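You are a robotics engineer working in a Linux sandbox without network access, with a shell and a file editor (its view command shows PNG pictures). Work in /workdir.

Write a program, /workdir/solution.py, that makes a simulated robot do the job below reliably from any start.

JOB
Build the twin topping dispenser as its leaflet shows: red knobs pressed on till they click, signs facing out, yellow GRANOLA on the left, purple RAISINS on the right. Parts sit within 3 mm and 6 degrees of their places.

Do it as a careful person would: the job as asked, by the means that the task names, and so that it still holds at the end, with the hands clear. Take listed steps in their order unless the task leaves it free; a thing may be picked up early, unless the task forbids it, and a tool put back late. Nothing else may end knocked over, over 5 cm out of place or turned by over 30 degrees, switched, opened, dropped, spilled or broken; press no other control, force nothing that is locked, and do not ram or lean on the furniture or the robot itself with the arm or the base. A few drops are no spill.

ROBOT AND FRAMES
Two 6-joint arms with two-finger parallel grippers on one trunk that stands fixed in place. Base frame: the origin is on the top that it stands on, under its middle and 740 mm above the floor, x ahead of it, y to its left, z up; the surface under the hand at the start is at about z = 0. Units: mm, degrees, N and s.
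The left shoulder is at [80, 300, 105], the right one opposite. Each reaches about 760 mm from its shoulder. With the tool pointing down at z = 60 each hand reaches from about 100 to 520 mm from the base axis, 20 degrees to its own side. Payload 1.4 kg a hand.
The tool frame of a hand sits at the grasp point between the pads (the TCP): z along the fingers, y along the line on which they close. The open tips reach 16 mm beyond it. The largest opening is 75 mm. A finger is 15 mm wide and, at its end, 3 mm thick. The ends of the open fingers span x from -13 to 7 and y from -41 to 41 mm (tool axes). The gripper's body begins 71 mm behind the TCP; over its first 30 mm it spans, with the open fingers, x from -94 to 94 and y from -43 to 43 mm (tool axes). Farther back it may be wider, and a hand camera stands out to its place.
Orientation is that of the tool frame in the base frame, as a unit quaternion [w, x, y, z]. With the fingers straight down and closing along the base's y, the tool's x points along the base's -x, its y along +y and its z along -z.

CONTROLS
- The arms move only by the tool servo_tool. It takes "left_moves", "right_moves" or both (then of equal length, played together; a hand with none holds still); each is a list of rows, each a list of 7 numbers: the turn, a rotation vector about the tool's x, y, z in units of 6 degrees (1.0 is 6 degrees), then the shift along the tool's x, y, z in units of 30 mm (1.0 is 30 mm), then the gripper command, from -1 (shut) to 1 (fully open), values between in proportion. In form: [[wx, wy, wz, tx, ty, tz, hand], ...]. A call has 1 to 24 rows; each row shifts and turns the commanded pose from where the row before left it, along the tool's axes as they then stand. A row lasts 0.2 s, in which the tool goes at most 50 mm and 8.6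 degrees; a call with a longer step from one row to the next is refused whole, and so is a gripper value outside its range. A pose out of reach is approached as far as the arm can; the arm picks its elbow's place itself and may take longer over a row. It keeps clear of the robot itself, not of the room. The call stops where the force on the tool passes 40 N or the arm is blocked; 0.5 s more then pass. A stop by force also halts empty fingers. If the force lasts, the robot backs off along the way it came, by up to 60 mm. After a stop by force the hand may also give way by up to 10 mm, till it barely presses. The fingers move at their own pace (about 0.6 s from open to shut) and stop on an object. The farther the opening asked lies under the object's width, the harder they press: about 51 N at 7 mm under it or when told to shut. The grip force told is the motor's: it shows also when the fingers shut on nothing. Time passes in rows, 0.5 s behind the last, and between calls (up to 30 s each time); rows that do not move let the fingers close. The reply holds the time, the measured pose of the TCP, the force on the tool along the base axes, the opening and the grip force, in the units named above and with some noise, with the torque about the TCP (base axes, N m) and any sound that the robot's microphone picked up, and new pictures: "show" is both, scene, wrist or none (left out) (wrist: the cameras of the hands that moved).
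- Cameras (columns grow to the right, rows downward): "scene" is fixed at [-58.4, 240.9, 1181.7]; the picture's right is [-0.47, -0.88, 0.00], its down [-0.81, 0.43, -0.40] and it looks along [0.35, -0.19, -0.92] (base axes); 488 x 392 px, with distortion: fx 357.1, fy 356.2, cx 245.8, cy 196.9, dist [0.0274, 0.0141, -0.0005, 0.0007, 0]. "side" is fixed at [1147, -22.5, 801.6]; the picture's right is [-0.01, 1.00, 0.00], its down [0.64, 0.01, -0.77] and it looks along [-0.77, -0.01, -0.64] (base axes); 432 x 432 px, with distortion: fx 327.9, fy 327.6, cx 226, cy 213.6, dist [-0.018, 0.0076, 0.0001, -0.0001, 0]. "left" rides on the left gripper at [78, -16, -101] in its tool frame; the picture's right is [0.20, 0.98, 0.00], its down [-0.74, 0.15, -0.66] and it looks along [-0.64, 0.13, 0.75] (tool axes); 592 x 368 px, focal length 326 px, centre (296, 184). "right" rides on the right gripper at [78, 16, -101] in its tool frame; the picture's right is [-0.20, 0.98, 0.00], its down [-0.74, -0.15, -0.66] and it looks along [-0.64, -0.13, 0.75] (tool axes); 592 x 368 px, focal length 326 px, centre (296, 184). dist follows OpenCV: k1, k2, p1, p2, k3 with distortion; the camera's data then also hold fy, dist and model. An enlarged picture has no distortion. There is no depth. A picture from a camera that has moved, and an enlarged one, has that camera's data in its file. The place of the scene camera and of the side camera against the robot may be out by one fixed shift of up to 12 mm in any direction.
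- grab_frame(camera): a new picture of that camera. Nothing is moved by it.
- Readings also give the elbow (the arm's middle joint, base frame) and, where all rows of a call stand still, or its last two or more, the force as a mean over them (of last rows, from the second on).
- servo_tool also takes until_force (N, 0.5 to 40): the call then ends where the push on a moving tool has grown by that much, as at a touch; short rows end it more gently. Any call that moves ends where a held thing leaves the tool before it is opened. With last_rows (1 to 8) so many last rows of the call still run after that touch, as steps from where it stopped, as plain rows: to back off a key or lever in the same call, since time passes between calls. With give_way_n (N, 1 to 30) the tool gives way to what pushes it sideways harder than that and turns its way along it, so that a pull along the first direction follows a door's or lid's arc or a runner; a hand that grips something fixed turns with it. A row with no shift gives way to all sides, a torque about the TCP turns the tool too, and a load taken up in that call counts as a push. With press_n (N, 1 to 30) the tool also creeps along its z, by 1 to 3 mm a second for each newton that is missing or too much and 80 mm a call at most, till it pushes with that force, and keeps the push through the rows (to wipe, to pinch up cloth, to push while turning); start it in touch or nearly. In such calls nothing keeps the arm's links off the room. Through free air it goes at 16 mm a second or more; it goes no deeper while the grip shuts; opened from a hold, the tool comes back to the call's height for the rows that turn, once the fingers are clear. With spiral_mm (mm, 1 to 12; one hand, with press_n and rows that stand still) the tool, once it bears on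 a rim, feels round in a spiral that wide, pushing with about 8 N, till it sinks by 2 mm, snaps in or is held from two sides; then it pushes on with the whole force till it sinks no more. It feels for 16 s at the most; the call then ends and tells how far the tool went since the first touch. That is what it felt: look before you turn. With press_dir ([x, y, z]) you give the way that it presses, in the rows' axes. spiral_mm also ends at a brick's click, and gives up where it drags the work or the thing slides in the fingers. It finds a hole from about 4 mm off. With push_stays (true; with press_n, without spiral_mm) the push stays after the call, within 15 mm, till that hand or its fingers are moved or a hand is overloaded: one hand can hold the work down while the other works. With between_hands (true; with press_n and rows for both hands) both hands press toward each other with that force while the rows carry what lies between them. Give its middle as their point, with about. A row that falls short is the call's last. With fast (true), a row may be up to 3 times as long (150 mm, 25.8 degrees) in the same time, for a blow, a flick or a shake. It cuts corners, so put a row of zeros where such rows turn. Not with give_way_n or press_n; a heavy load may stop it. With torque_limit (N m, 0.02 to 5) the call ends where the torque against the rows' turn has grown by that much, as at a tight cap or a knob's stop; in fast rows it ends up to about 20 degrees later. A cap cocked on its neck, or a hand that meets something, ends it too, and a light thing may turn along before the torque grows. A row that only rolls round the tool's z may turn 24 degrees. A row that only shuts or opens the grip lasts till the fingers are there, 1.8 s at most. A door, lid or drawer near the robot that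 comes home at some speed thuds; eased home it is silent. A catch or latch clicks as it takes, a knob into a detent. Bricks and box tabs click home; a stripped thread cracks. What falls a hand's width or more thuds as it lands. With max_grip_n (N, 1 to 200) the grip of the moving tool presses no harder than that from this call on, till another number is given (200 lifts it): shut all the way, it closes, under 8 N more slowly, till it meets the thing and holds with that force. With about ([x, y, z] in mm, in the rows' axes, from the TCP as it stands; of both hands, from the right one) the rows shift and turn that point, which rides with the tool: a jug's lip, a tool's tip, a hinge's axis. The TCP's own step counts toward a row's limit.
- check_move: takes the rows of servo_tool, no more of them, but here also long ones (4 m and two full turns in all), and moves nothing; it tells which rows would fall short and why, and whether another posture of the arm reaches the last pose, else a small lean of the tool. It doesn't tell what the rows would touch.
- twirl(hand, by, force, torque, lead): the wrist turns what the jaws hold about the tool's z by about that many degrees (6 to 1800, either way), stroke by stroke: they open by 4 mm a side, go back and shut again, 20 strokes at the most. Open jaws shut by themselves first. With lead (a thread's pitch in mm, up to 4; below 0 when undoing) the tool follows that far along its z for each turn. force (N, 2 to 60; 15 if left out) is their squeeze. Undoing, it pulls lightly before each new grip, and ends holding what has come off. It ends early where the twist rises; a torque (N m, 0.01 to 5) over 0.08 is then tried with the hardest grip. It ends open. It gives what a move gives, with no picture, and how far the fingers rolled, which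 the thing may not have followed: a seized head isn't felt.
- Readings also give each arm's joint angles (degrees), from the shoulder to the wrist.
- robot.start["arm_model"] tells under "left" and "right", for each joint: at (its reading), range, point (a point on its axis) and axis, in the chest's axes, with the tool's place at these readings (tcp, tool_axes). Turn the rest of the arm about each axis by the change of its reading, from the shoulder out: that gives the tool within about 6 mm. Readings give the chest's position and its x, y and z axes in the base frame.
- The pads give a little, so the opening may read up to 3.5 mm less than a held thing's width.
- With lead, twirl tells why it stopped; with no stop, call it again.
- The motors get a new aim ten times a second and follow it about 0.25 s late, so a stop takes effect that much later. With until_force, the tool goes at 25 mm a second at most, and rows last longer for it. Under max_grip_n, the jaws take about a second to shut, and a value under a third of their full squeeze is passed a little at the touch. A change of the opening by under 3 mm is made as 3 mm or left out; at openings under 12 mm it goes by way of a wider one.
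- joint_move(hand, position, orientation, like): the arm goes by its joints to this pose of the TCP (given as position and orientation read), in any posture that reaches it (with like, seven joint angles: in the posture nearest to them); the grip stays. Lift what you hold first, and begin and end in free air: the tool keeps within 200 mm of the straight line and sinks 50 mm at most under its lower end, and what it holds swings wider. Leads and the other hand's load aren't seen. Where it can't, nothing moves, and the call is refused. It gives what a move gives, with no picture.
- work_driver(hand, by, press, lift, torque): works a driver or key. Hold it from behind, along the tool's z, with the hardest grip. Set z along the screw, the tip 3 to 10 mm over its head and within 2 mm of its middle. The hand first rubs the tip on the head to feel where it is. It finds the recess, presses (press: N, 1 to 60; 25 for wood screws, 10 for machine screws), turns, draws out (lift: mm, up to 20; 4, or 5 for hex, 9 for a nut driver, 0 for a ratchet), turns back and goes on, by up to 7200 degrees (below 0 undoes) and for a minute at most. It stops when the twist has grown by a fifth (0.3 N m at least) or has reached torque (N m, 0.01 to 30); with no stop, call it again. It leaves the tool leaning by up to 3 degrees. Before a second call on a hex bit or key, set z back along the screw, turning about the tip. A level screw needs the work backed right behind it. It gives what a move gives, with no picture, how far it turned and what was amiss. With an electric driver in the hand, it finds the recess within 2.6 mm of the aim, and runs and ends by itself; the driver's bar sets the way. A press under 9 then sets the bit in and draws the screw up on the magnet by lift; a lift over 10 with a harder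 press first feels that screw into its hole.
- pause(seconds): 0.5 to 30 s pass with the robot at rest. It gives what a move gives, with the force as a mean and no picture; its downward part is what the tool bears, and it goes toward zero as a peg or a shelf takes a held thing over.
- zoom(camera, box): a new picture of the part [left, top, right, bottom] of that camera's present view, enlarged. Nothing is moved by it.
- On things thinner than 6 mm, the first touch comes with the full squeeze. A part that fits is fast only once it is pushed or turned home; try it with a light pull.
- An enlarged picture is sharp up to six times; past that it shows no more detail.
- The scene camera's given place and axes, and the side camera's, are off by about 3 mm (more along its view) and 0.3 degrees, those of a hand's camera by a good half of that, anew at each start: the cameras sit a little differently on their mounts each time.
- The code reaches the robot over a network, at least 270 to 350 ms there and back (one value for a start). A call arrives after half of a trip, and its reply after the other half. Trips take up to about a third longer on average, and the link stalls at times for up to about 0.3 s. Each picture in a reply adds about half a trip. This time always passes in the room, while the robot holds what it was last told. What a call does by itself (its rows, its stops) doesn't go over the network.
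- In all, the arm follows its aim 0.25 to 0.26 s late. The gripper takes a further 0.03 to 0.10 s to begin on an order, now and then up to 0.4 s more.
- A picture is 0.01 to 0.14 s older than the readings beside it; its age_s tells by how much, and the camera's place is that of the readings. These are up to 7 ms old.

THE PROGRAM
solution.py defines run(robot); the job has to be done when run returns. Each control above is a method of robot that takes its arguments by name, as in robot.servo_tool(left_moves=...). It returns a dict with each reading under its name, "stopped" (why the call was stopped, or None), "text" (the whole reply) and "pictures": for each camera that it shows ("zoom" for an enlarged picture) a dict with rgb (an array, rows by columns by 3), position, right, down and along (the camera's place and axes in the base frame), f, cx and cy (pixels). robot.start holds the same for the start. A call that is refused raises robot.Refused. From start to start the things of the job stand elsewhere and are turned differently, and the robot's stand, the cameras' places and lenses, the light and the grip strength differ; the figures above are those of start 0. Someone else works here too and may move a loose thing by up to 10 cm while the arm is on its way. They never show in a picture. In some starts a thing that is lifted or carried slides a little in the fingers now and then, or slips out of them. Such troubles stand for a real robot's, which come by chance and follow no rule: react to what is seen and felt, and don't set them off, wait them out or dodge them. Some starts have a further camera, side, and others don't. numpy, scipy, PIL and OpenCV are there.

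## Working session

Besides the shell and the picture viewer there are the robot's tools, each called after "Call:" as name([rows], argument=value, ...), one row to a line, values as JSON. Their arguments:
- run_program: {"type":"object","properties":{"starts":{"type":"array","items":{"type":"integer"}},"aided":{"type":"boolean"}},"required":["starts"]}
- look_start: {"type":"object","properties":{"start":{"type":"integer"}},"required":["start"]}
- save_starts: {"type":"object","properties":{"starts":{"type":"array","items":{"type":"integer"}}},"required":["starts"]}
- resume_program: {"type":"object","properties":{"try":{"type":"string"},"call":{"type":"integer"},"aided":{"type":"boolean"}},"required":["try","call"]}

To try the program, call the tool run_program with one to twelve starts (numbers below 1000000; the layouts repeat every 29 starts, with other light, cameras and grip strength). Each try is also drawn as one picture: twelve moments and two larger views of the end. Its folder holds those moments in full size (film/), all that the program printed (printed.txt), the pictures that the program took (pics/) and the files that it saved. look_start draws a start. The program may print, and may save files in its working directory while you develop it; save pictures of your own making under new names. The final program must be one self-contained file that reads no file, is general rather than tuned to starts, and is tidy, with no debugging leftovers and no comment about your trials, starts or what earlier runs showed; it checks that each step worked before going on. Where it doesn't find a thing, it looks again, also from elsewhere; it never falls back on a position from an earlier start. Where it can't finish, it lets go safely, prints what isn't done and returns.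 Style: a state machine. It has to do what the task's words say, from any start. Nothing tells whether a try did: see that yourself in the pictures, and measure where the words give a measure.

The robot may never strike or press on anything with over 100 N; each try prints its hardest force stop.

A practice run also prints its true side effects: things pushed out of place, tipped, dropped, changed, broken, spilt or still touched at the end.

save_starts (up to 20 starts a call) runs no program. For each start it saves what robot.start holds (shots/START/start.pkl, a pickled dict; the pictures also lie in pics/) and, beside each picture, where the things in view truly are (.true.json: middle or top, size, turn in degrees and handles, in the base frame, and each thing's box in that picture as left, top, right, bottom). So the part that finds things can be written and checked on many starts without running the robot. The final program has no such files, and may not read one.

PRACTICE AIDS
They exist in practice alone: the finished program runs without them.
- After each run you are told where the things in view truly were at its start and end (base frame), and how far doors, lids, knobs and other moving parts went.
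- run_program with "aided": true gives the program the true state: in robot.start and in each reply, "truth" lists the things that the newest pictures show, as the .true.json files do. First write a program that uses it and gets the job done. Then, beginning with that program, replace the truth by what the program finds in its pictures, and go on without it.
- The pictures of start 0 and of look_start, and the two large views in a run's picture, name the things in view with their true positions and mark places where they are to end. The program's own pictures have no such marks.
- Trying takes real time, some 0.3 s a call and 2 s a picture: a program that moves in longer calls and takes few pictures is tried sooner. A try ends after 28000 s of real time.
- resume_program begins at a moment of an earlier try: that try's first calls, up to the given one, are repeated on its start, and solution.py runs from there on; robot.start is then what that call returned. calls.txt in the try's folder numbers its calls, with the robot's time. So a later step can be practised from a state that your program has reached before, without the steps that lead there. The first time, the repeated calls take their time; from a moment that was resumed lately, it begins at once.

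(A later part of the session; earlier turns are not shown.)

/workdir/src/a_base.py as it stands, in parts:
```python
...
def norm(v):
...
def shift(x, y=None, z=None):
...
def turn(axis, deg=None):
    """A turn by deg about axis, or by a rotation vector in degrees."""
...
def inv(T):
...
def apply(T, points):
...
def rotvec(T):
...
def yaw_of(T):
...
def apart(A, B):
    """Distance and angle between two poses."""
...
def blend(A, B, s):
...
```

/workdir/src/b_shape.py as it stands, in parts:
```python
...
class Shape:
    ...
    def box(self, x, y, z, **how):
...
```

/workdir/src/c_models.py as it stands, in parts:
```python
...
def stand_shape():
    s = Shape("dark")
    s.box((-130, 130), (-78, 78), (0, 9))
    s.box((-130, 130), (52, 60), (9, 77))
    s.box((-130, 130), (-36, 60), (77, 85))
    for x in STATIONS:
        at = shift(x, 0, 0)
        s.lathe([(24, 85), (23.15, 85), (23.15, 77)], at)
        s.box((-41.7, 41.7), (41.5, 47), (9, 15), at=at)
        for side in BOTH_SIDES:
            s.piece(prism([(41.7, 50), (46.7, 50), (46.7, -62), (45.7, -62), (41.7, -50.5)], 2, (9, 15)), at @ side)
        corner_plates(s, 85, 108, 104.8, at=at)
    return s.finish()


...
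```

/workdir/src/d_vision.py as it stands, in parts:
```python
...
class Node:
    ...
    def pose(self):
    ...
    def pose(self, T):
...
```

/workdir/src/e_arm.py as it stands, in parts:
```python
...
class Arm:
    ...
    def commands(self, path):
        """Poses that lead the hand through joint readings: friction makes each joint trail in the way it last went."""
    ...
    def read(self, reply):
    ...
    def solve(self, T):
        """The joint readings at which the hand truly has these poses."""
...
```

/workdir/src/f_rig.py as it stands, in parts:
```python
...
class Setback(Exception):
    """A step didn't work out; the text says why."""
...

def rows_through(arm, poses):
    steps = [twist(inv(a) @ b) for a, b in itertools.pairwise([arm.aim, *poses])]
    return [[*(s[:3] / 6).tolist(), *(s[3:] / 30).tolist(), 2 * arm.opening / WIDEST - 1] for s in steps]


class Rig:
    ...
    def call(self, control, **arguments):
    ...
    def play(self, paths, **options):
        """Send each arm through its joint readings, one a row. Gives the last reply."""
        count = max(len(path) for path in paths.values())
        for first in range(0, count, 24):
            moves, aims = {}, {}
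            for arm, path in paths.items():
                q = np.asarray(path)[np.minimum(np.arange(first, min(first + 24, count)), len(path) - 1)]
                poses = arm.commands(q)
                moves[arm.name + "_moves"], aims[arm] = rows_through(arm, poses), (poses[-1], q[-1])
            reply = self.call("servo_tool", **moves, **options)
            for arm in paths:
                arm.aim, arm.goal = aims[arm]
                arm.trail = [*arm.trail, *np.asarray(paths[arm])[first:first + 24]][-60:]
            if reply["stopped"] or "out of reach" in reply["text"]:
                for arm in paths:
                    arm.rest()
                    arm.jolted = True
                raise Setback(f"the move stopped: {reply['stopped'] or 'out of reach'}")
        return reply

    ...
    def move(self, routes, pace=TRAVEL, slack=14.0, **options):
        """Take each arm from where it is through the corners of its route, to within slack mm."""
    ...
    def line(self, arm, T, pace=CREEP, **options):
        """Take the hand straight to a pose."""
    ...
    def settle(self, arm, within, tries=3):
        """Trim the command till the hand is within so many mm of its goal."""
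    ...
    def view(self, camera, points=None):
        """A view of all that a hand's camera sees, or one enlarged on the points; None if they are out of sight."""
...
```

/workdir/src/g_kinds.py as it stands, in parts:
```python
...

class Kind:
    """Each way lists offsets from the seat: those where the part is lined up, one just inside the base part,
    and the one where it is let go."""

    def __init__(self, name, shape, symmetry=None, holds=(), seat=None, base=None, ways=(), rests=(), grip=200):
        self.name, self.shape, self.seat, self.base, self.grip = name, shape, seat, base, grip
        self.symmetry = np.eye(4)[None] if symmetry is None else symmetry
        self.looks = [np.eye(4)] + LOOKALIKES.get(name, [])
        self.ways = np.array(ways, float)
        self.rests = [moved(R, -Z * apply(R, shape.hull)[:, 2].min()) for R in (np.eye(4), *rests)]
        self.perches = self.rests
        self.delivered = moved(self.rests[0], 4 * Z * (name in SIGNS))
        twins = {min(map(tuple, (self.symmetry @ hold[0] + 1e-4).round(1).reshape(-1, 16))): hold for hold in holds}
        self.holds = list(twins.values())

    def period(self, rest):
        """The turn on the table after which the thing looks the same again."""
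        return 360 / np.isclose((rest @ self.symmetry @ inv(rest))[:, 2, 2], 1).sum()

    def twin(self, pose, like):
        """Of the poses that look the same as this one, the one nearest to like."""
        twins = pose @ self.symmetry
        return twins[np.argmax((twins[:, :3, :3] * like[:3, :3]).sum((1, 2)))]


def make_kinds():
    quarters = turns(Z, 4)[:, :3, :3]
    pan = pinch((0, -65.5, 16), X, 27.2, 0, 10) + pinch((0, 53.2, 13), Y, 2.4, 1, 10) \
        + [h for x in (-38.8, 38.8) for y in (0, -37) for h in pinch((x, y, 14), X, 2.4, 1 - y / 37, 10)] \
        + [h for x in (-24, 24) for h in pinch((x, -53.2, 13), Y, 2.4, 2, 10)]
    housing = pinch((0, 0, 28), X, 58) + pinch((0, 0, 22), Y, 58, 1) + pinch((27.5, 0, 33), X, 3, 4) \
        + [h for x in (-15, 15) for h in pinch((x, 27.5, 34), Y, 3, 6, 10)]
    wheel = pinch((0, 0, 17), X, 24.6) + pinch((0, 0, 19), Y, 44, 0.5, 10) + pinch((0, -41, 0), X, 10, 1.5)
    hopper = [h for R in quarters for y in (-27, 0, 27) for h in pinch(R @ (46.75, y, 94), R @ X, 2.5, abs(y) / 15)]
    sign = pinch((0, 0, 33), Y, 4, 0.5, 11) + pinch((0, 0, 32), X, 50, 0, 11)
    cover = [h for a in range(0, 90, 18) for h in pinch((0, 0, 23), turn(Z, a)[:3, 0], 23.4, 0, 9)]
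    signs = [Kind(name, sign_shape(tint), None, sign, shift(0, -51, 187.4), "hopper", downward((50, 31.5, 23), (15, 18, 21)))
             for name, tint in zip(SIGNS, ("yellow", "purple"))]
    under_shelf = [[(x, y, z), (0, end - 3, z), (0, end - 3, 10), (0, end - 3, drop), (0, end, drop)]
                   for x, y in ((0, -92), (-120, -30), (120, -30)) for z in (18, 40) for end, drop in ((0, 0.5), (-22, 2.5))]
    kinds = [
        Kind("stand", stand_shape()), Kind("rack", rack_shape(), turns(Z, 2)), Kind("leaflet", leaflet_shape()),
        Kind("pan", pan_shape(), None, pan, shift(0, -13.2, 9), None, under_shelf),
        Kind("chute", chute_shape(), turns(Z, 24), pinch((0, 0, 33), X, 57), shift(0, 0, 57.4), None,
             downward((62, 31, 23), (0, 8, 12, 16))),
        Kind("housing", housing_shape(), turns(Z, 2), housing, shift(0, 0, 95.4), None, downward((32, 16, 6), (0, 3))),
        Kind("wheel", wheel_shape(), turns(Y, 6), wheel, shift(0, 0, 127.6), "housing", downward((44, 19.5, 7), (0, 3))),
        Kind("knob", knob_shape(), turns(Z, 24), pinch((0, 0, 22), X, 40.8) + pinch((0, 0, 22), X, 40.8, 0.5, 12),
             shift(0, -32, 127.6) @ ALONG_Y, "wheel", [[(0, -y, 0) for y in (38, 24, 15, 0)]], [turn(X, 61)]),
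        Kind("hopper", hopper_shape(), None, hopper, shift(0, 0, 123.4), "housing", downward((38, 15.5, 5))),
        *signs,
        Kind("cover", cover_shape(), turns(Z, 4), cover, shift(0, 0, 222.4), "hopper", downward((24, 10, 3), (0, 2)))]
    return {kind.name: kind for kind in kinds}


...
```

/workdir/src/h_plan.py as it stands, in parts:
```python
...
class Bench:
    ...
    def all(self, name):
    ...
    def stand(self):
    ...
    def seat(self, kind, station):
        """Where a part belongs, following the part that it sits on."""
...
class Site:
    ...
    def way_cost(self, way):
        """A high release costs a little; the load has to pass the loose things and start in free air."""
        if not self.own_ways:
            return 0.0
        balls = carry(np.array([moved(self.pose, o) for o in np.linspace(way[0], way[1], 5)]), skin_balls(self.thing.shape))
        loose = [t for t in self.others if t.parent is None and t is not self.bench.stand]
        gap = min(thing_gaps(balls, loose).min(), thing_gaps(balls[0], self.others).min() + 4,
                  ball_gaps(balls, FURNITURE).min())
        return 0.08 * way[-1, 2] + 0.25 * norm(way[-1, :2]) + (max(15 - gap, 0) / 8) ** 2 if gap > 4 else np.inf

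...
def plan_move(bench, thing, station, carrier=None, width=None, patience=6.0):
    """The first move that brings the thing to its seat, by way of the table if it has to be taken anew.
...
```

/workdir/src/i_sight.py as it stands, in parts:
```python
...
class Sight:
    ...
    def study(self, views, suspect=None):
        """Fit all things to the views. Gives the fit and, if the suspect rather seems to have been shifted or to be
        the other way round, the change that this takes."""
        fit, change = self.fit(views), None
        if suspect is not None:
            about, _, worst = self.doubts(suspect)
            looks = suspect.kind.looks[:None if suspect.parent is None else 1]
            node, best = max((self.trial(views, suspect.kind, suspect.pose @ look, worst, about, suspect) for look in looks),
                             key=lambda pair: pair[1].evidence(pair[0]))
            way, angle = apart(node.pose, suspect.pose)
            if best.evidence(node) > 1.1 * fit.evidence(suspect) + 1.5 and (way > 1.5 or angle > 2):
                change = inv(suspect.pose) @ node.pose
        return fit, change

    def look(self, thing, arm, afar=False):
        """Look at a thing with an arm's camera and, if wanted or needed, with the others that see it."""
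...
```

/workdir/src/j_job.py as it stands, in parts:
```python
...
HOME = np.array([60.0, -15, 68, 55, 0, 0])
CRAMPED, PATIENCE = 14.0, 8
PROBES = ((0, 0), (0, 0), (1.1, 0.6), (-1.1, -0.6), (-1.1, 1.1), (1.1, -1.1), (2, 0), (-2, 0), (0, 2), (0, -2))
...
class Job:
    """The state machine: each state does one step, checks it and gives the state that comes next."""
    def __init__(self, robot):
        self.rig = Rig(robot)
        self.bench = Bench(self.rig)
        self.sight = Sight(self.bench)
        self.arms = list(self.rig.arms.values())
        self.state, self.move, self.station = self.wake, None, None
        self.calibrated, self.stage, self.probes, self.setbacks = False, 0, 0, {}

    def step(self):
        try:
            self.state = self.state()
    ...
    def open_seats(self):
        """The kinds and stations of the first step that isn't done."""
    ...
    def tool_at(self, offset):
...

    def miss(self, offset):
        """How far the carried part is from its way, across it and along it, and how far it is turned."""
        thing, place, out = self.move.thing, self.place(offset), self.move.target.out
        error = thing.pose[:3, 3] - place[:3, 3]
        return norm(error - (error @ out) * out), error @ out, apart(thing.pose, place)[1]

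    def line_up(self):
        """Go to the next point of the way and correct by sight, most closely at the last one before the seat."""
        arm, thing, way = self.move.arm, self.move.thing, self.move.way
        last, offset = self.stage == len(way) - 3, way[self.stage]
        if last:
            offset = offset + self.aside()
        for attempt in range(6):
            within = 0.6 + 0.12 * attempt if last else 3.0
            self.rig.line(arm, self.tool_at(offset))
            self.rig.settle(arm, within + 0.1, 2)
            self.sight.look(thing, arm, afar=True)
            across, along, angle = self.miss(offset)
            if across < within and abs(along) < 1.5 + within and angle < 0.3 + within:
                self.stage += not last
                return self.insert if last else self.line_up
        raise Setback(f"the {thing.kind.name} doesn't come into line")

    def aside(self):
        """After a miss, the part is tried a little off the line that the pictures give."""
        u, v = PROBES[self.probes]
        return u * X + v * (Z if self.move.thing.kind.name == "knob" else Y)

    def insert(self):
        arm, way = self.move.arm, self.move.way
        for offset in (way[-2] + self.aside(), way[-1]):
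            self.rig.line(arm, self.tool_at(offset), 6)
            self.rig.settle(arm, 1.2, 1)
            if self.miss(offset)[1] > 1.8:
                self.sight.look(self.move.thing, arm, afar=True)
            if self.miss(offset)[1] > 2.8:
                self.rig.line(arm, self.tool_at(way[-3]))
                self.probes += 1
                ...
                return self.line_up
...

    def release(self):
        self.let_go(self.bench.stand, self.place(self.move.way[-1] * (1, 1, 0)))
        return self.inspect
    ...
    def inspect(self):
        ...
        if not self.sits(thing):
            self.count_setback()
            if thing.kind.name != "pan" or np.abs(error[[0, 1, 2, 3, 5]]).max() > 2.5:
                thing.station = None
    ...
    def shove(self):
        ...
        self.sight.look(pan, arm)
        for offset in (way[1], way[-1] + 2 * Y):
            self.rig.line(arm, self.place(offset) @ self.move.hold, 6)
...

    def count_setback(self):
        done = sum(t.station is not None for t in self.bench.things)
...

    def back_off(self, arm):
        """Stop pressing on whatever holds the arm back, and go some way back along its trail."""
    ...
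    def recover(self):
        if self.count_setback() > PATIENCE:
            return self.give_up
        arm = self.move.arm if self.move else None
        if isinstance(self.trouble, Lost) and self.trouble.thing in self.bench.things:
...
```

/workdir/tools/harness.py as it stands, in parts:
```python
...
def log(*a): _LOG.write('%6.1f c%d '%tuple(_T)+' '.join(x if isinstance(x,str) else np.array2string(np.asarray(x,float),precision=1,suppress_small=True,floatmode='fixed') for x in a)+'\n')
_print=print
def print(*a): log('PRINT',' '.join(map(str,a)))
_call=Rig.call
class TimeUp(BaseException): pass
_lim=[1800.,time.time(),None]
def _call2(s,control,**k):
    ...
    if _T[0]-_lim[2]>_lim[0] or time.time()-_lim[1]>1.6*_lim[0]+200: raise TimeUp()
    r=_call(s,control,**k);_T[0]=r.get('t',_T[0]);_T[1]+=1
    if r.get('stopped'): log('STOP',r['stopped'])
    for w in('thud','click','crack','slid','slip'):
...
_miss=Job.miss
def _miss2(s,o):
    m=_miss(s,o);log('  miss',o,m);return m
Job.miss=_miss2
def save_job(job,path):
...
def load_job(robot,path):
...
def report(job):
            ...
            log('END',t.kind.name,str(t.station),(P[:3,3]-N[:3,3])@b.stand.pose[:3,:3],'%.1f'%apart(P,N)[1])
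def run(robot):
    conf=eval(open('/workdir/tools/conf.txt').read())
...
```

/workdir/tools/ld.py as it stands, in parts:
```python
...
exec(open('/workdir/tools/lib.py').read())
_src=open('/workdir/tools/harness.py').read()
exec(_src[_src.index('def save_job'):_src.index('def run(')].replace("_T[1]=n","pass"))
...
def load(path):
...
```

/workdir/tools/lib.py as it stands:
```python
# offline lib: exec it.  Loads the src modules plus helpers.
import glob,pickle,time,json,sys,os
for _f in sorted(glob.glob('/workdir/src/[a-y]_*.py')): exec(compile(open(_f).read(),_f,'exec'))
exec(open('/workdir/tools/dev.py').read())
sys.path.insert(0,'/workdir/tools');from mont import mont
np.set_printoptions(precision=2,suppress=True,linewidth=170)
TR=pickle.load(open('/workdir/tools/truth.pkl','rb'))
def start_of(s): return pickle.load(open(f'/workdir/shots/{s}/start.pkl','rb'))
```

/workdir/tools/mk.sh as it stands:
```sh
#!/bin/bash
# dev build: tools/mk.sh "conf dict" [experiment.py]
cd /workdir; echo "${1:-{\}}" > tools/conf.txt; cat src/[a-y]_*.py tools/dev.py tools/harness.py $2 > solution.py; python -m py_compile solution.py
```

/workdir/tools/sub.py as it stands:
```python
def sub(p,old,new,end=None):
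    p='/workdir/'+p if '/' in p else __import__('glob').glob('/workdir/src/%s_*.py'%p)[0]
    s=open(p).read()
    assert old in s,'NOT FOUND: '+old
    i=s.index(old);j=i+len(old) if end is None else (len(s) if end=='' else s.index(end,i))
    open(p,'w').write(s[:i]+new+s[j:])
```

View /workdir/v/a.png

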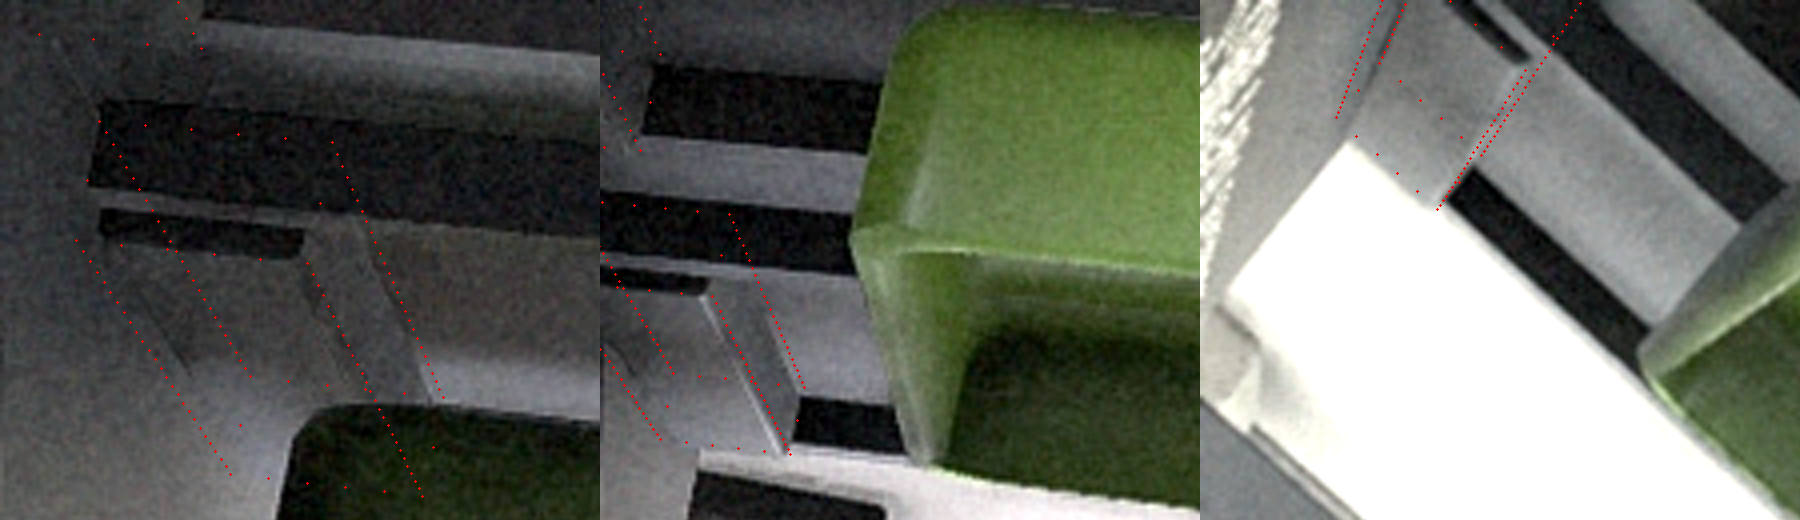

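```bash
cd /workdir
cat > /tmp/e.py <<'EOF'
exec(open('/workdir/tools/sub.py').read())
sub('c',"s.box((-41.7, 41.7), (41.5, 47), (9, 15), at=at)","s.box((-36, 36), (36, 50), (9, 17.3), at=at)")
sub('g',"""    under_shelf = [[""","""    under_shelf = [[(x, y, z), (0, short, z), (0, short, 10), (0, short, drop), (0, end, drop)]
                   for x, y in ((0, -87), (-120, -25), (120, -25)) for z in (18, 40)
                   for short, end, drop in ((-8, 2, 0.5), (-20, -17, 2.5))]
""","    kinds = [")
sub('g',"shift(0, -13.2, 9)","shift(0, -18.7, 9)")
sub('g','''

class Kind:''','''
PLAY = {"pan": (2.2, 7, 4), "chute": (1.5, 1.5, 5), "housing": (2, 2, 4), "wheel": (1.8, 1.4, 4), "knob": (1.3, 4, 1.3),
        "hopper": (2, 2, 4), "granola": (1.7, 1.1, 4), "raisins": (1.7, 1.1, 4), "cover": (2.4, 2.4, 4)}
SPINS = {"chute": Z, "knob": Z, "wheel": Y}


class Kind:''')
sub('g','''        self.holds = list(twins.values())
''','''        self.holds = list(twins.values())
        self.play, self.spin = np.array(PLAY.get(name, (1, 1, 1))), SPINS.get(name, np.zeros(3))
        self.lead = shape.skin[shape.skin[:, 2] < 26]
''')
sub('g','''        return twins[np.argmax((twins[:, :3, :3] * like[:3, :3]).sum((1, 2)))]
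''','''        best = twins[np.argmax((twins[:, :3, :3] * like[:3, :3]).sum((1, 2)))]
        return best @ turn(self.spin * rotvec(inv(best) @ like))
''')
sub('f','''def rows_through(arm, poses):''','''def split_long_steps(starts, poses):
    """Each arm's poses, with more put in where a step is longer than a row may be, and the index of each."""
    index, filled = [], {arm: [] for arm in poses}
    for k in range(len(next(iter(poses.values())))):
        steps = {arm: (p[k - 1] if k else starts[arm], p[k]) for arm, p in poses.items()}
        count = int(max(np.max(np.divide(apart(*step), (48, 8.3))) for step in steps.values())) + 1
        index += [k] * count
        for arm, step in steps.items():
            filled[arm] += [blend(*step, (n + 1) / count) for n in range(count)]
    return filled, index


def rows_through(arm, poses):''')
sub('f','''        count = max(len(path) for path in paths.values())
''','''        count = max(len(path) for path in paths.values())
        paths = {arm: np.asarray(path)[np.minimum(np.arange(count), len(path) - 1)] for arm, path in paths.items()}
        poses, index = split_long_steps({arm: arm.aim for arm in paths}, {arm: arm.commands(q) for arm, q in paths.items()})
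        for first in range(0, len(index), 24):
            part = slice(first, first + 24)
            reply = self.call("servo_tool", **{arm.name + "_moves": rows_through(arm, poses[arm][part]) for arm in paths}, **options)
            for arm, q in paths.items():
                arm.aim, arm.goal = poses[arm][part][-1], q[index[part][-1]]
                arm.trail = [*arm.trail, *q[index[part]]][-60:]
''','''            if reply["stopped"] or''')
sub('j','''CRAMPED, PATIENCE = 14.0, 8''','''CRAMPED, PATIENCE = 14.0, 130''')
sub('j','''        self.calibrated, self.stage, self.probes, self.setbacks = False, 0, 0, {}

    def step(self):
        try:''','''        self.calibrated, self.stage, self.probes, self.most, self.idle = False, 0, 0, 0, 0

    def step(self):
        placed = sum(t.station is not None for t in self.bench.things) if self.state == self.choose else 0
        self.most, self.idle = max(self.most, placed), 0 if placed > self.most else self.idle + 1
        if self.idle == PATIENCE:
            self.state = self.give_up
        try:''')
sub('j','''    def count_setback(self):''','','''    def back_off''')
sub('j','''        if self.count_setback() > PATIENCE:
            return self.give_up
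''','')
sub('j','''            self.count_setback()
''','')
sub('j','''    def miss(self, offset):''','''    def miss(self, offset):
        """How far the leading end of the carried part is off an offset of its way, as a share of its play."""
        thing = self.move.thing
        place = thing.kind.twin(self.place(offset), thing.pose)
        error = apply(thing.pose, thing.kind.lead) - apply(place, thing.kind.lead)
        error = np.abs(error @ self.bench.stand.pose[:3, :3]).max(0)
        return max((error / thing.kind.play).max(), apart(thing.pose, place)[1] / 3)

    def shortfall(self, offset):
        return (self.move.thing.pose - self.place(offset))[:3, 3] @ self.move.target.out

    def line_up(self):
        """Go to the next point of the way and correct by sight, most closely at the last one before the seat."""
        arm, thing, way = self.move.arm, self.move.thing, self.move.way
        last, offset = self.stage == len(way) - 3, way[self.stage]
        if last:
            offset = offset + self.aside()
        for within in (0.55, 0.65, 0.75, 0.85, 1.0, 1.5) if last else (3, 3, 3, 4):
            self.rig.line(arm, self.tool_at(offset))
            self.rig.settle(arm, within * min(thing.kind.play), 2)
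            self.sight.look(thing, arm, afar=True)
            if self.miss(offset) < within:
                self.stage += not last
                return self.insert if last else self.line_up
        raise Setback(f"the {thing.kind.name} doesn't come into line")

''','''    def aside(self):''')
sub('j',"if self.miss(offset)[1] > 1.8:","if self.shortfall(offset) > 1.8:")
sub('j',"if self.miss(offset)[1] > 2.8:","if self.shortfall(offset) > 2.8:")
sub('j',"self.place(self.move.way[-1] * (1, 1, 0)))","self.place(np.minimum(self.move.way[-1], 0)))")
sub('j',"way[-1] + 2 * Y","way[-1] + 3 * Y")
sub('h',"0.25 * norm(way[-1, :2])","0.3 * max(norm(way[-1, :2]) - 2, 0)")
sub('i','''            looks = suspect.kind.looks[:None if suspect.parent is None else 1]
''','''            looks = suspect.kind.looks if suspect.parent is None else suspect.kind.misfits[:1 if suspect.carried else None]
''')
sub('g','''        self.ways = np.array(ways, float)
''','''        self.misfits = [shift(d * (-Y if name == "pan" else Z)) for d in (0, 4, 9)]
        self.ways = np.array(ways, float)
''')
sub('tools/harness.py',"""    m=_miss(s,o);log('  miss',o,m);return m""","""    m=_miss(s,o);t=s.move.thing;P=t.kind.twin(s.place(o),t.pose);R=s.bench.stand.pose[:3,:3]
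    log('  miss',o,'%.2f'%m,np.r_[rotvec(t.pose@inv(P))@R,(t.pose-P)[:3,3]@R]);return m""")
sub('tools/harness.py',"""    r=_call(s,control,**k);_T[0]=r.get('t',_T[0]);_T[1]+=1
""","""    r=_call(s,control,**k);_T[0]=r.get('t',_T[0]);_T[1]+=1;_reply[0]=r
    for t in r.get('truth') or []: _truth[t['name']+str(t.get('id',''))]=t
""")
sub('tools/harness.py',"class TimeUp(BaseException): pass","class TimeUp(BaseException): pass\n_reply=[None];_truth={}")
EOF
python /tmp/e.py; python - <<'EOF'
import pickle
s=pickle.load(open('/workdir/shots/0/start.pkl','rb'));print(s.keys())
EOF
tail -3 runs/018_start3/calls.txt | cut -c1-300; grep -rn "truth" tools/x1.py | head -5
```

```text
dict_keys(['stopped', 'text', 't', 'left_position', 'left_orientation', 'left_wrist_force', 'left_wrist_torque', 'left_finger_gap', 'left_grip_force', 'left_joint angles', 'left_elbow', 'right_position', 'right_orientation', 'right_wrist_force', 'right_wrist_torque', 'right_finger_gap', 'right_grip_force', 'right_joint angles', 'right_elbow', 'chest position', 'chest axes', 'pictures', 'arm_model'])
996 1285.7 s grab_frame
997 1286.2 s zoom
998 1286.8 s zoom
```

```bash
cd /workdir && cat > /tmp/e.py <<'EOF'
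exec(open('/workdir/tools/sub.py').read())
sub('tools/harness.py',"def run(robot):","""def drive(job,until=lambda:False):
    while job.state and not until():
        m=job.move;name=job.state.__name__
        log('==',name,*([m.thing.kind.name,m.arm.name,'st %s'%job.station,'relay' if m.target.station is None else '','cost %.1f w %.0f'%(m.cost,m.width),m.way[0],m.way[-1]] if m and name not in('choose','survey','finish') else []),'cpu %.0f'%time.process_time())
        if name in('choose','line_up','carry','release','press','insert'): save_job(job,'job%d.pkl'%_T[1])
        if name=='choose' and job.open_seats() and job.open_seats()[0][0]==_conf.get('stop'): break
        job.step()
        if time.time()-_lim[1]>1.6*_lim[0]+200: raise TimeUp()
def truth(*names):
    for t in _reply[0].get('truth') or []:
        if any(n in t['name'] for n in names): log('TRUTH',t['name'],t['centre'],'yaw %s tilt %s'%(t['yaw'],t['tilt']),*[k+str(v) for k,v in t.items() if k not in('name','centre','yaw','tilt','size','box','foot_top_z')])
def snap(job,name,cam,points=None):
    cv2.imwrite(name+'.png',job.rig.view(cam,points).rgb[...,::-1])
_conf={}
def run(robot):
    _conf.update(eval(open('/workdir/tools/conf.txt').read()));conf=_conf
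    resume=conf.get('resume') if robot.start['t']>0 else None
    if isinstance(resume,list): resume=min(resume,key=lambda p:abs(p[0]-robot.start['t']))[1]
    job=load_job(robot,resume) if resume else Job(robot)
    _job[0]=job;_lim[0]=conf.get('tmax',1800);_reply[0]=robot.start
    try:
        if 'experiment' in globals(): experiment(job)
        else: drive(job)
    except TimeUp:
        log('TIMEUP');_print('TIMEUP')
    except Exception:
        log('CRASH',traceback.format_exc());_print(traceback.format_exc()[-600:])
    pickle.dump(_moves,open('moves.pkl','wb'));save_job(job,'job_end.pkl');report(job)
    _print('placed',sum(t.station is not None for t in job.bench.things),'cpu %.0f'%time.process_time(),'calls',_T[1])
""","")
EOF
python /tmp/e.py
cat > tools/x2.py <<'EOF'
def experiment(job):
    for pan in job.bench.all('pan'): pan.pose=job.bench.seat(pan.kind,pan.station)
    job.state=job.choose;job.most=8;job.idle=0
    truth('pan','stand','knob','wheel')
    drive(job,lambda:job.state==job.insert)
    arm,knob=job.move.arm,job.move.thing
    R=job.bench.stand.pose[:3,:3]
    log('tool axes in stand',100*(R.T@arm.hand.pose[:3,:3]).T,'q',arm.q)
    for c in job.rig.cameras: snap(job,'pre_'+c,c,knob.middle+45*np.vstack([np.eye(3),-np.eye(3)]))
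    save_job(job,'job%d.pkl'%_T[1])
EOF
cat > /tmp/t.py <<'EOF'
exec(open('/workdir/tools/ld.py').read())
job=load('/workdir/runs/018_start3/job_end.pkl');b=job.bench
for t in b.things: print(t.kind.name,t.station,t.pose[:3,3].round(),round(yaw_of(t.pose)))
for st in (0,1):
  for k in b.all('knob'):
    m=plan_move(b,k,st);T=b.seat(k.kind,st)@m.twin@m.hold
    print(st,m.arm.name,m.cost,m.target.station,b.stand.pose[:3,:3].T@T[:3,2],m.arm.solve(T))
EOF
python /tmp/t.py
```

```text
leaflet None [567. 115.   1.] -86
stand None [237.  68.  -0.] -176
pan 0 [302.  86.   7.] -177
pan 1 [171.  78.  10.] -175
wheel 0 [303.  72. 127.] -177
wheel 1 [171.  65. 128.] -176
knob None [207. 373.  -0.] 2
knob None [ 232. -312.   -0.] -3
granola None [442.  74.   4.] -67
rack None [467.  83.   0.] -67
housing 0 [302.  72.  95.] 3
housing 1 [171.  64.  95.] 4
cover None [ 491. -114.   -0.] 0
cover None [490. 297.  -0.] 0
chute 0 [302.  71.  57.] 34
chute 1 [172.  63.  57.] 48
hopper None [ 466. -344.    0.] -122
hopper None [561. 509.   0.] -149
raisins None [488.  93.   4.] 119
0 left 0.43834385869859316 0 [-0.29  0.81 -0.51] [-19.03 -37.11 145.84  21.76 -42.42  59.56]
0 left 0.815350770892832 0 [-0.5   0.71 -0.5 ] [  -6.97  -37.71  158.69    6.69  -39.85 -104.5 ]
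1 left 4.177225119126188 None [-0.    0.89 -0.45] [-22.68 -55.18 149.07  43.92 -56.31  37.24]
1 right 4.385554808104421 None [-0.    0.89 -0.45] [ 80.41    nan    nan    nan -11.57 169.86]
```

```bash
cd /workdir && tools/mk.sh "dict(resume='/workdir/runs/018_start3/job_end.pkl',tmax=400)" tools/x2.py
```

```text
(no output)
```

Call:
resume_program(try="018_start3", call=998, aided=true)

```text
start 3: the program ran to its end; ended at 1287 s after 0 calls; force stops 0; side effects: none; picture: runs/019_start3/film.png
truly, at the start (base frame, mm): dispenser stand middle [233.0, 67.0, 54.0], turned -177.0 degrees; catch pan middle [385.0, 440.0, 11.0], turned 174.0 degrees; black chute middle [185.0, 254.0, 19.0], turned 143.0 degrees; wheel housing middle [377.0, 317.0, 20.0], turned -92.0 degrees; paddle wheel middle [466.0, 188.0, 21.0], turned -81.0 degrees; clear hopper middle [555.0, 510.0, 53.0], turned -149.0 degrees; granola sign middle [437.0, 72.0, 22.0], turned -67.0 degrees; hopper cover middle [485.0, 295.0, 16.0], turned -90.0 degrees; catch pan middle [326.0, -196.0, 11.0], turned -105.0 degrees; black chute middle [277.0, -83.0, 19.0], turned 52.0 degrees; wheel housing middle [178.0, -160.0, 20.0], turned -173.0 degrees; paddle wheel middle [482.0, -14.0, 21.0], turned -85.0 degrees; clear hopper middle [455.0, -343.0, 53.0], turned -122.0 degrees; raisins sign middle [484.0, 93.0, 22.0], turned -67.0 degrees; hopper cover middle [485.0, -115.0, 16.0], turned -90.0 degrees; red knob middle [203.0, 373.0, 15.0], turned 22.0 degrees
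truly, at the end (base frame, mm): dispenser stand middle [231.0, 67.0, 54.0], turned -177.0 degrees; catch pan middle [164.0, 91.0, 21.0], turned -176.0 degrees; black chute middle [296.0, 70.0, 76.0], turned 176.0 degrees; wheel housing middle [165.0, 63.0, 115.0], turned -177.0 degrees; paddle wheel middle [165.0, 75.0, 127.0], turned -177.0 degrees; clear hopper middle [555.0, 510.0, 53.0], turned -149.0 degrees; granola sign middle [437.0, 72.0, 22.0], turned -67.0 degrees; hopper cover middle [485.0, 295.0, 16.0], turned -90.0 degrees; catch pan middle [295.0, 99.0, 21.0], turned -176.0 degrees; black chute middle [166.0, 62.0, 76.0], turned 109.0 degrees; wheel housing middle [297.0, 71.0, 115.0], turned -177.0 degrees; paddle wheel middle [295.0, 81.0, 127.0], turned -177.0 degrees; clear hopper middle [455.0, -343.0, 53.0], turned -122.0 degrees; raisins sign middle [484.0, 93.0, 22.0], turned -67.0 degrees; hopper cover middle [485.0, -115.0, 16.0], turned -90.0 degrees; red knob middle [203.0, 373.0, 15.0], turned 22.0 degrees
TIMEUP
placed 8 cpu 9 calls 998
```

```bash
cd /workdir && cat > /tmp/e.py <<'EOF'
exec(open('/workdir/tools/sub.py').read())
sub('tools/harness.py',"_lim[0]=conf.get('tmax',1800);","_lim[:]=conf.get('tmax',1800),time.time(),robot.start['t'];_T[0]=robot.start['t'];")
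EOF
python /tmp/e.py; cat runs/019_start3/log.txt | head; tools/mk.sh "dict(resume='/workdir/runs/018_start3/job_end.pkl',tmax=400)" tools/x2.py
```

```text
   0.0 c998 TRUTH dispenser stand [231.0  67.0  54.0] yaw -177.0 tilt 0
   0.0 c998 TRUTH catch pan [164.0  91.0  21.0] yaw -176.0 tilt 0
   0.0 c998 TRUTH wheel housing [165.0  63.0 115.0] yaw -177.0 tilt 0
   0.0 c998 TRUTH paddle wheel [165.0  75.0 127.0] yaw -177.0 tilt 90
   0.0 c998 TRUTH catch pan [295.0  99.0  21.0] yaw -176.0 tilt 0
   0.0 c998 TRUTH wheel housing [297.0  71.0 115.0] yaw -177.0 tilt 0
   0.0 c998 TRUTH paddle wheel [295.0  81.0 127.0] yaw -177.0 tilt 90
   0.0 c998 TRUTH red knob [203.0 373.0  15.0] yaw 22.0 tilt 0
   0.0 c998 == choose cpu 2
   0.0 c998 TIMEUP
```

Call:
resume_program(try="018_start3", call=998, aided=true)

```text
start 3: the program ran to its end; ended at 1343 s after 36 calls; force stops 0; side effects: td knob0 is still touched; picture: runs/020_start3/film.png
truly, at the start (base frame, mm): dispenser stand middle [233.0, 67.0, 54.0], turned -177.0 degrees; catch pan middle [385.0, 440.0, 11.0], turned 174.0 degrees; black chute middle [185.0, 254.0, 19.0], turned 143.0 degrees; wheel housing middle [377.0, 317.0, 20.0], turned -92.0 degrees; paddle wheel middle [466.0, 188.0, 21.0], turned -81.0 degrees; clear hopper middle [555.0, 510.0, 53.0], turned -149.0 degrees; granola sign middle [437.0, 72.0, 22.0], turned -67.0 degrees; hopper cover middle [485.0, 295.0, 16.0], turned -90.0 degrees; catch pan middle [326.0, -196.0, 11.0], turned -105.0 degrees; black chute middle [277.0, -83.0, 19.0], turned 52.0 degrees; wheel housing middle [178.0, -160.0, 20.0], turned -173.0 degrees; paddle wheel middle [482.0, -14.0, 21.0], turned -85.0 degrees; clear hopper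 middle [455.0, -343.0, 53.0], turned -122.0 degrees; raisins sign middle [484.0, 93.0, 22.0], turned -67.0 degrees; hopper cover middle [485.0, -115.0, 16.0], turned -90.0 degrees; red knob middle [203.0, 373.0, 15.0], turned 22.0 degrees
truly, at the end (base frame, mm): dispenser stand middle [231.0, 67.0, 54.0], turned -177.0 degrees; catch pan middle [164.0, 91.0, 21.0], turned -176.0 degrees; black chute middle [296.0, 70.0, 76.0], turned 176.0 degrees; wheel housing middle [165.0, 63.0, 115.0], turned -177.0 degrees; paddle wheel middle [165.0, 75.0, 127.0], turned -177.0 degrees; clear hopper middle [555.0, 510.0, 53.0], turned -149.0 degrees; granola sign middle [437.0, 72.0, 22.0], turned -67.0 degrees; hopper cover middle [485.0, 295.0, 16.0], turned -90.0 degrees; catch pan middle [295.0, 99.0, 21.0], turned -176.0 degrees; black chute middle [166.0, 62.0, 76.0], turned 109.0 degrees; wheel housing middle [297.0, 71.0, 115.0], turned -177.0 degrees; paddle wheel middle [295.0, 81.0, 127.0], turned -177.0 degrees; clear hopper middle [455.0, -343.0, 53.0], turned -122.0 degrees; raisins sign middle [484.0, 93.0, 22.0], turned -67.0 degrees; hopper cover middle [485.0, -115.0, 16.0], turned -90.0 degrees; red knob middle [292.0, 141.0, 126.0], turned 4.0 degrees
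placed 8 cpu 12 calls 1034
```

```bash
cd /workdir
grep -v "   mv" runs/020_start3/log.txt | cut -c1-170 | tail -32; python tools/mont.py v/a.png 2 1.2 1.2 runs/020_start3/pre_*.png
```

```text
1286.8 c998 TRUTH wheel housing [297.0  71.0 115.0] yaw -177.0 tilt 0
1286.8 c998 TRUTH paddle wheel [295.0  81.0 127.0] yaw -177.0 tilt 90
1286.8 c998 TRUTH red knob [203.0 373.0  15.0] yaw 22.0 tilt 0
1286.8 c998 TRUTH red knob [ 226.0 -311.0   15.0] yaw 95.0 tilt 0
1286.8 c998 == choose cpu 1
1286.8 c1000 == approach knob left st 0  cost 0.4 w 41 [  0.0 -38.0   0.0] [0.0 0.0 0.0] cpu 10
1299.8 c1002   look1 le 0.1s d [-0.0 -0.0  0.0  0.0 -0.0  0.0] *7/0.55 sta 78/0.68
1299.8 c1003   look2 le+sc 0.1s d [ 0.0  0.0 -0.6  0.5  0.6 -0.0] *89/0.53 sta 79/0.67
1304.2 c1005   look3 le 0.1s d [ 0.0  0.0 -0.3 -0.0  0.0  0.0] *56/0.58 
1304.2 c1005 == grasp knob left st 0  cost 0.4 w 41 [  0.0 -38.0   0.0] [0.0 0.0 0.0] cpu 10
1312.1 c1011   look4 le 0.1s d [ 0.1  0.2 -0.2 -0.1  0.4  0.2] *57/0.54 
1312.1 c1011 == carry knob left st 0  cost 0.4 w 41 [  0.0 -38.0   0.0] [0.0 0.0 0.0] cpu 10
1325.8 c1016   look5 le 0.2s d [ 0.0  0.1 -0.2  0.0 -0.0  0.1] *57/0.49 sta 223/0.58
1329.7 c1017 == line_up knob left st 0  cost 0.4 w 41 [  0.0 -38.0   0.0] [0.0 0.0 0.0] cpu 11
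1330.8 c1021   look6 le+si+ri 0.4s d [-0.6  0.0 -0.3  0.0 -0.3  0.1] *202/0.54 sta 356/0.64 whe 256/0.33
1330.8 c1021   miss [  0.0 -38.0   0.0] 0.60 [-0.1  0.0 -0.6  0.6 -1.1  0.7]
1330.8 c1021 == line_up knob left st 0  cost 0.4 w 41 [  0.0 -38.0   0.0] [0.0 0.0 0.0] cpu 11
1335.5 c1026   look7 le+si+ri 0.4s d [-0.1 -0.0 -0.4  0.0 -0.0  0.0] *192/0.53 sta 390/0.66 whe 278/0.35
1335.5 c1026   miss [  0.0 -24.0   0.0] 0.59 [-0.0  0.0 -0.3  0.0  0.1  0.7]
1338.4 c1030   look8 le+si+ri 0.4s d [-0.0  0.0 -0.3 -0.0 -0.0  0.0] *193/0.53 sta 399/0.65 whe 278/0.35
1338.4 c1030   miss [  0.0 -24.0   0.0] 0.62 [-0.1  0.0 -0.2  0.8  0.5 -0.2]
1338.4 c1030 tool axes in stand [[-38.3 -59.2 -70.9]
 [-87.7  -0.7  48.0]
 [-29.0  80.6 -51.6]] q [-11.8 -38.3 145.0  28.6 -47.6  65.1]
1338.4 c1034 END pan 0 [0.5 0.0 0.6] 0.2
1338.4 c1034 END pan 1 [0.2 0.0 0.5] 0.4
1338.4 c1034 END wheel 0 [ 0.7  0.4 -0.4] 0.4
1338.4 c1034 END wheel 1 [-0.4 -0.8  0.1] 0.9
1338.4 c1034 END housing 0 [ 0.6  0.5 -0.0] 0.5
1338.4 c1034 END housing 1 [ 0.6  0.3 -0.1] 0.2
1338.4 c1034 END chute 0 [ 0.9  1.2 -0.0] 0.1
1338.4 c1034 END chute 1 [-0.5  1.3  0.0] 0.3
```

View /workdir/v/a.png

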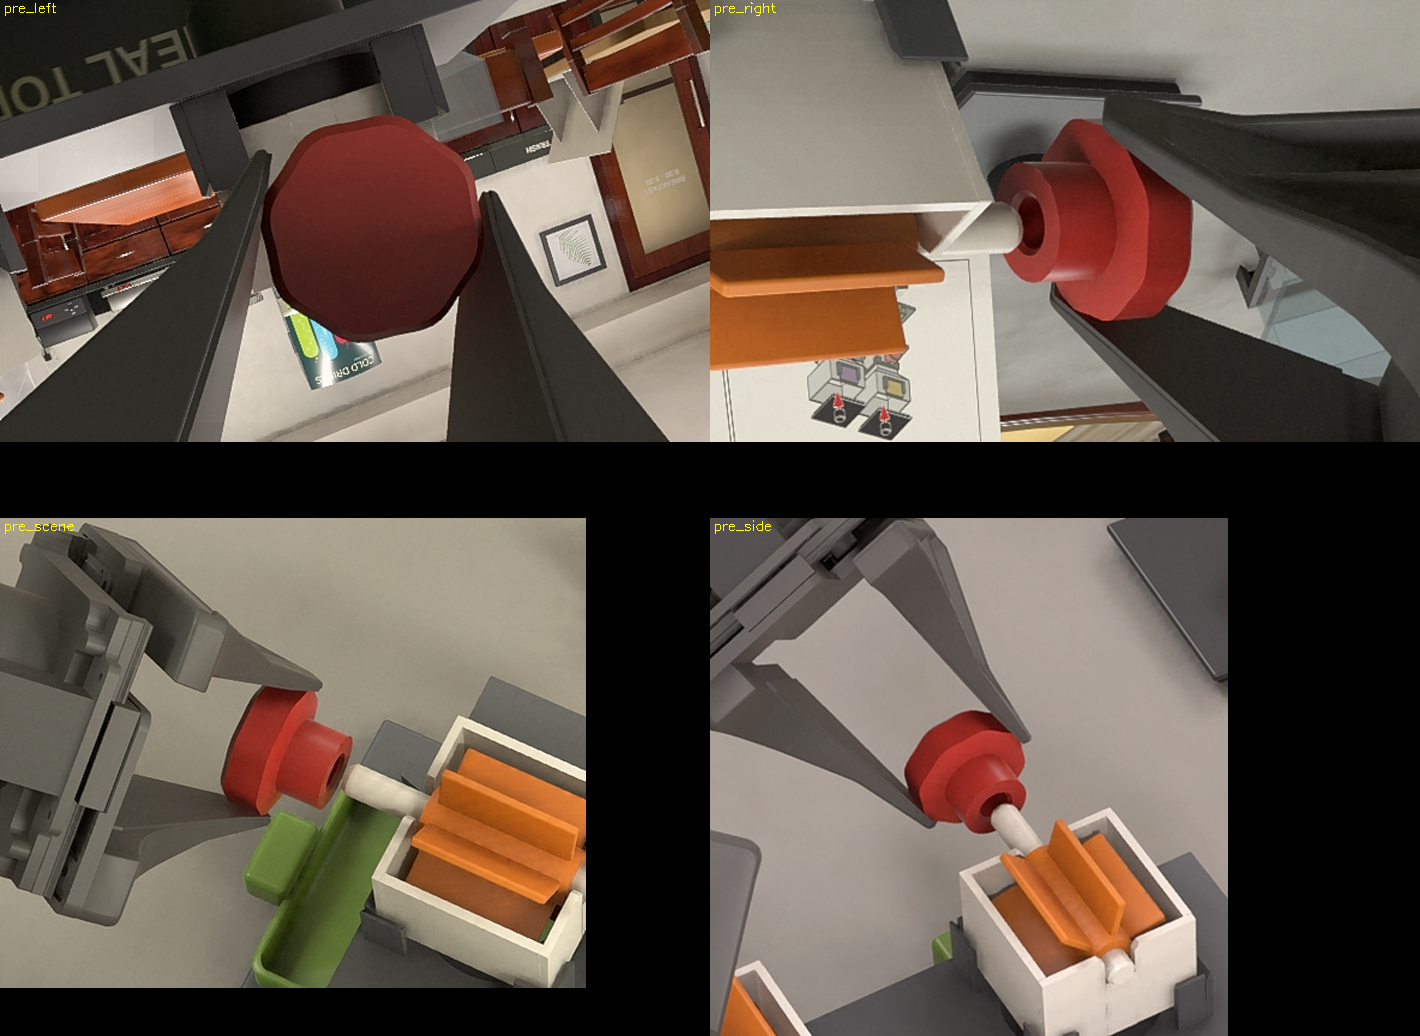

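```bash
cd /workdir && cat > tools/x2.py <<'EOF'
def experiment(job):
    arm,knob=job.move.arm,job.move.thing;rig=job.rig
    R=job.bench.stand.pose[:3,:3]
    def show(tag):
        r=_reply[0]
        log(tag,'knob',(knob.pose-job.place(np.zeros(3)))[:3,3]@R,'turn',rotvec(knob.pose@inv(job.place(np.zeros(3))))@R,'F',arm.force@R,'|',' '.join(l for l in r['text'].split('\n') if 'sound' in l or 'click' in l or 'hear' in l)[:150])
    for k,y in enumerate([-20,-17,-14,-11,-8,-5,-2,1,4,8,12,16,20,25,30,35,40,46]):
        T=job.tool_at(np.array([0,y,0.]))
        rig.line(arm,T,6,slack=80);show('y=%d'%y)
        if k==0: log(_reply[0]['text'])
        if k%2==1:
            snap(job,'s%02d'%k,'side',knob.middle+R@(0,25,0)+55*np.vstack([np.eye(3),-np.eye(3)]));truth('stand','knob','wheel')
EOF
tools/mk.sh "dict(resume='/workdir/runs/020_start3/job_end.pkl',tmax=400)" tools/x2.py
```

```text
(no output)
```

Call:
resume_program(try="020_start3", call=1034, aided=true)

```text
start 3: the program ran to its end; ended at 1371 s after 27 calls; force stops 0; side effects: td knob0 is still touched; td knob0 does not stay where it was left; picture: runs/021_start3/film.png
truly, at the start (base frame, mm): dispenser stand middle [233.0, 67.0, 54.0], turned -177.0 degrees; catch pan middle [385.0, 440.0, 11.0], turned 174.0 degrees; black chute middle [185.0, 254.0, 19.0], turned 143.0 degrees; wheel housing middle [377.0, 317.0, 20.0], turned -92.0 degrees; paddle wheel middle [466.0, 188.0, 21.0], turned -81.0 degrees; clear hopper middle [555.0, 510.0, 53.0], turned -149.0 degrees; granola sign middle [437.0, 72.0, 22.0], turned -67.0 degrees; hopper cover middle [485.0, 295.0, 16.0], turned -90.0 degrees; catch pan middle [326.0, -196.0, 11.0], turned -105.0 degrees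; black chute middle [277.0, -83.0, 19.0], turned 52.0 degrees; wheel housing middle [178.0, -160.0, 20.0], turned -173.0 degrees; paddle wheel middle [482.0, -14.0, 21.0], turned -85.0 degrees; clear hopper middle [455.0, -343.0, 53.0], turned -122.0 degrees; raisins sign middle [484.0, 93.0, 22.0], turned -67.0 degrees; hopper cover middle [485.0, -115.0, 16.0], turned -90.0 degrees; red knob middle [203.0, 373.0, 15.0], turned 22.0 degrees
truly, at the end (base frame, mm): dispenser stand middle [238.0, 53.0, 54.0], turned 178.0 degrees; catch pan middle [174.0, 83.0, 21.0], turned 178.0 degrees; black chute middle [303.0, 49.0, 76.0], turned 171.0 degrees; wheel housing middle [172.0, 56.0, 115.0], turned 178.0 degrees; paddle wheel middle [173.0, 68.0, 127.0], turned 177.0 degrees; clear hopper middle [555.0, 510.0, 53.0], turned -149.0 degrees; granola sign middle [437.0, 72.0, 22.0], turned -67.0 degrees; hopper cover middle [485.0, 295.0, 16.0], turned -90.0 degrees; catch pan middle [305.0, 78.0, 21.0], turned 178.0 degrees; black chute middle [173.0, 55.0, 76.0], turned 102.0 degrees; wheel housing middle [304.0, 50.0, 115.0], turned 179.0 degrees; paddle wheel middle [304.0, 58.0, 128.0], turned -178.0 degrees; clear hopper middle [455.0, -343.0, 53.0], turned -122.0 degrees; raisins sign middle [484.0, 93.0, 22.0], turned -67.0 degrees; hopper cover middle [485.0, -115.0, 16.0], turned -90.0 degrees; red knob middle [303.0, 101.0, 126.0], turned 6.0 degrees
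placed 8 cpu 1 calls 1061
```

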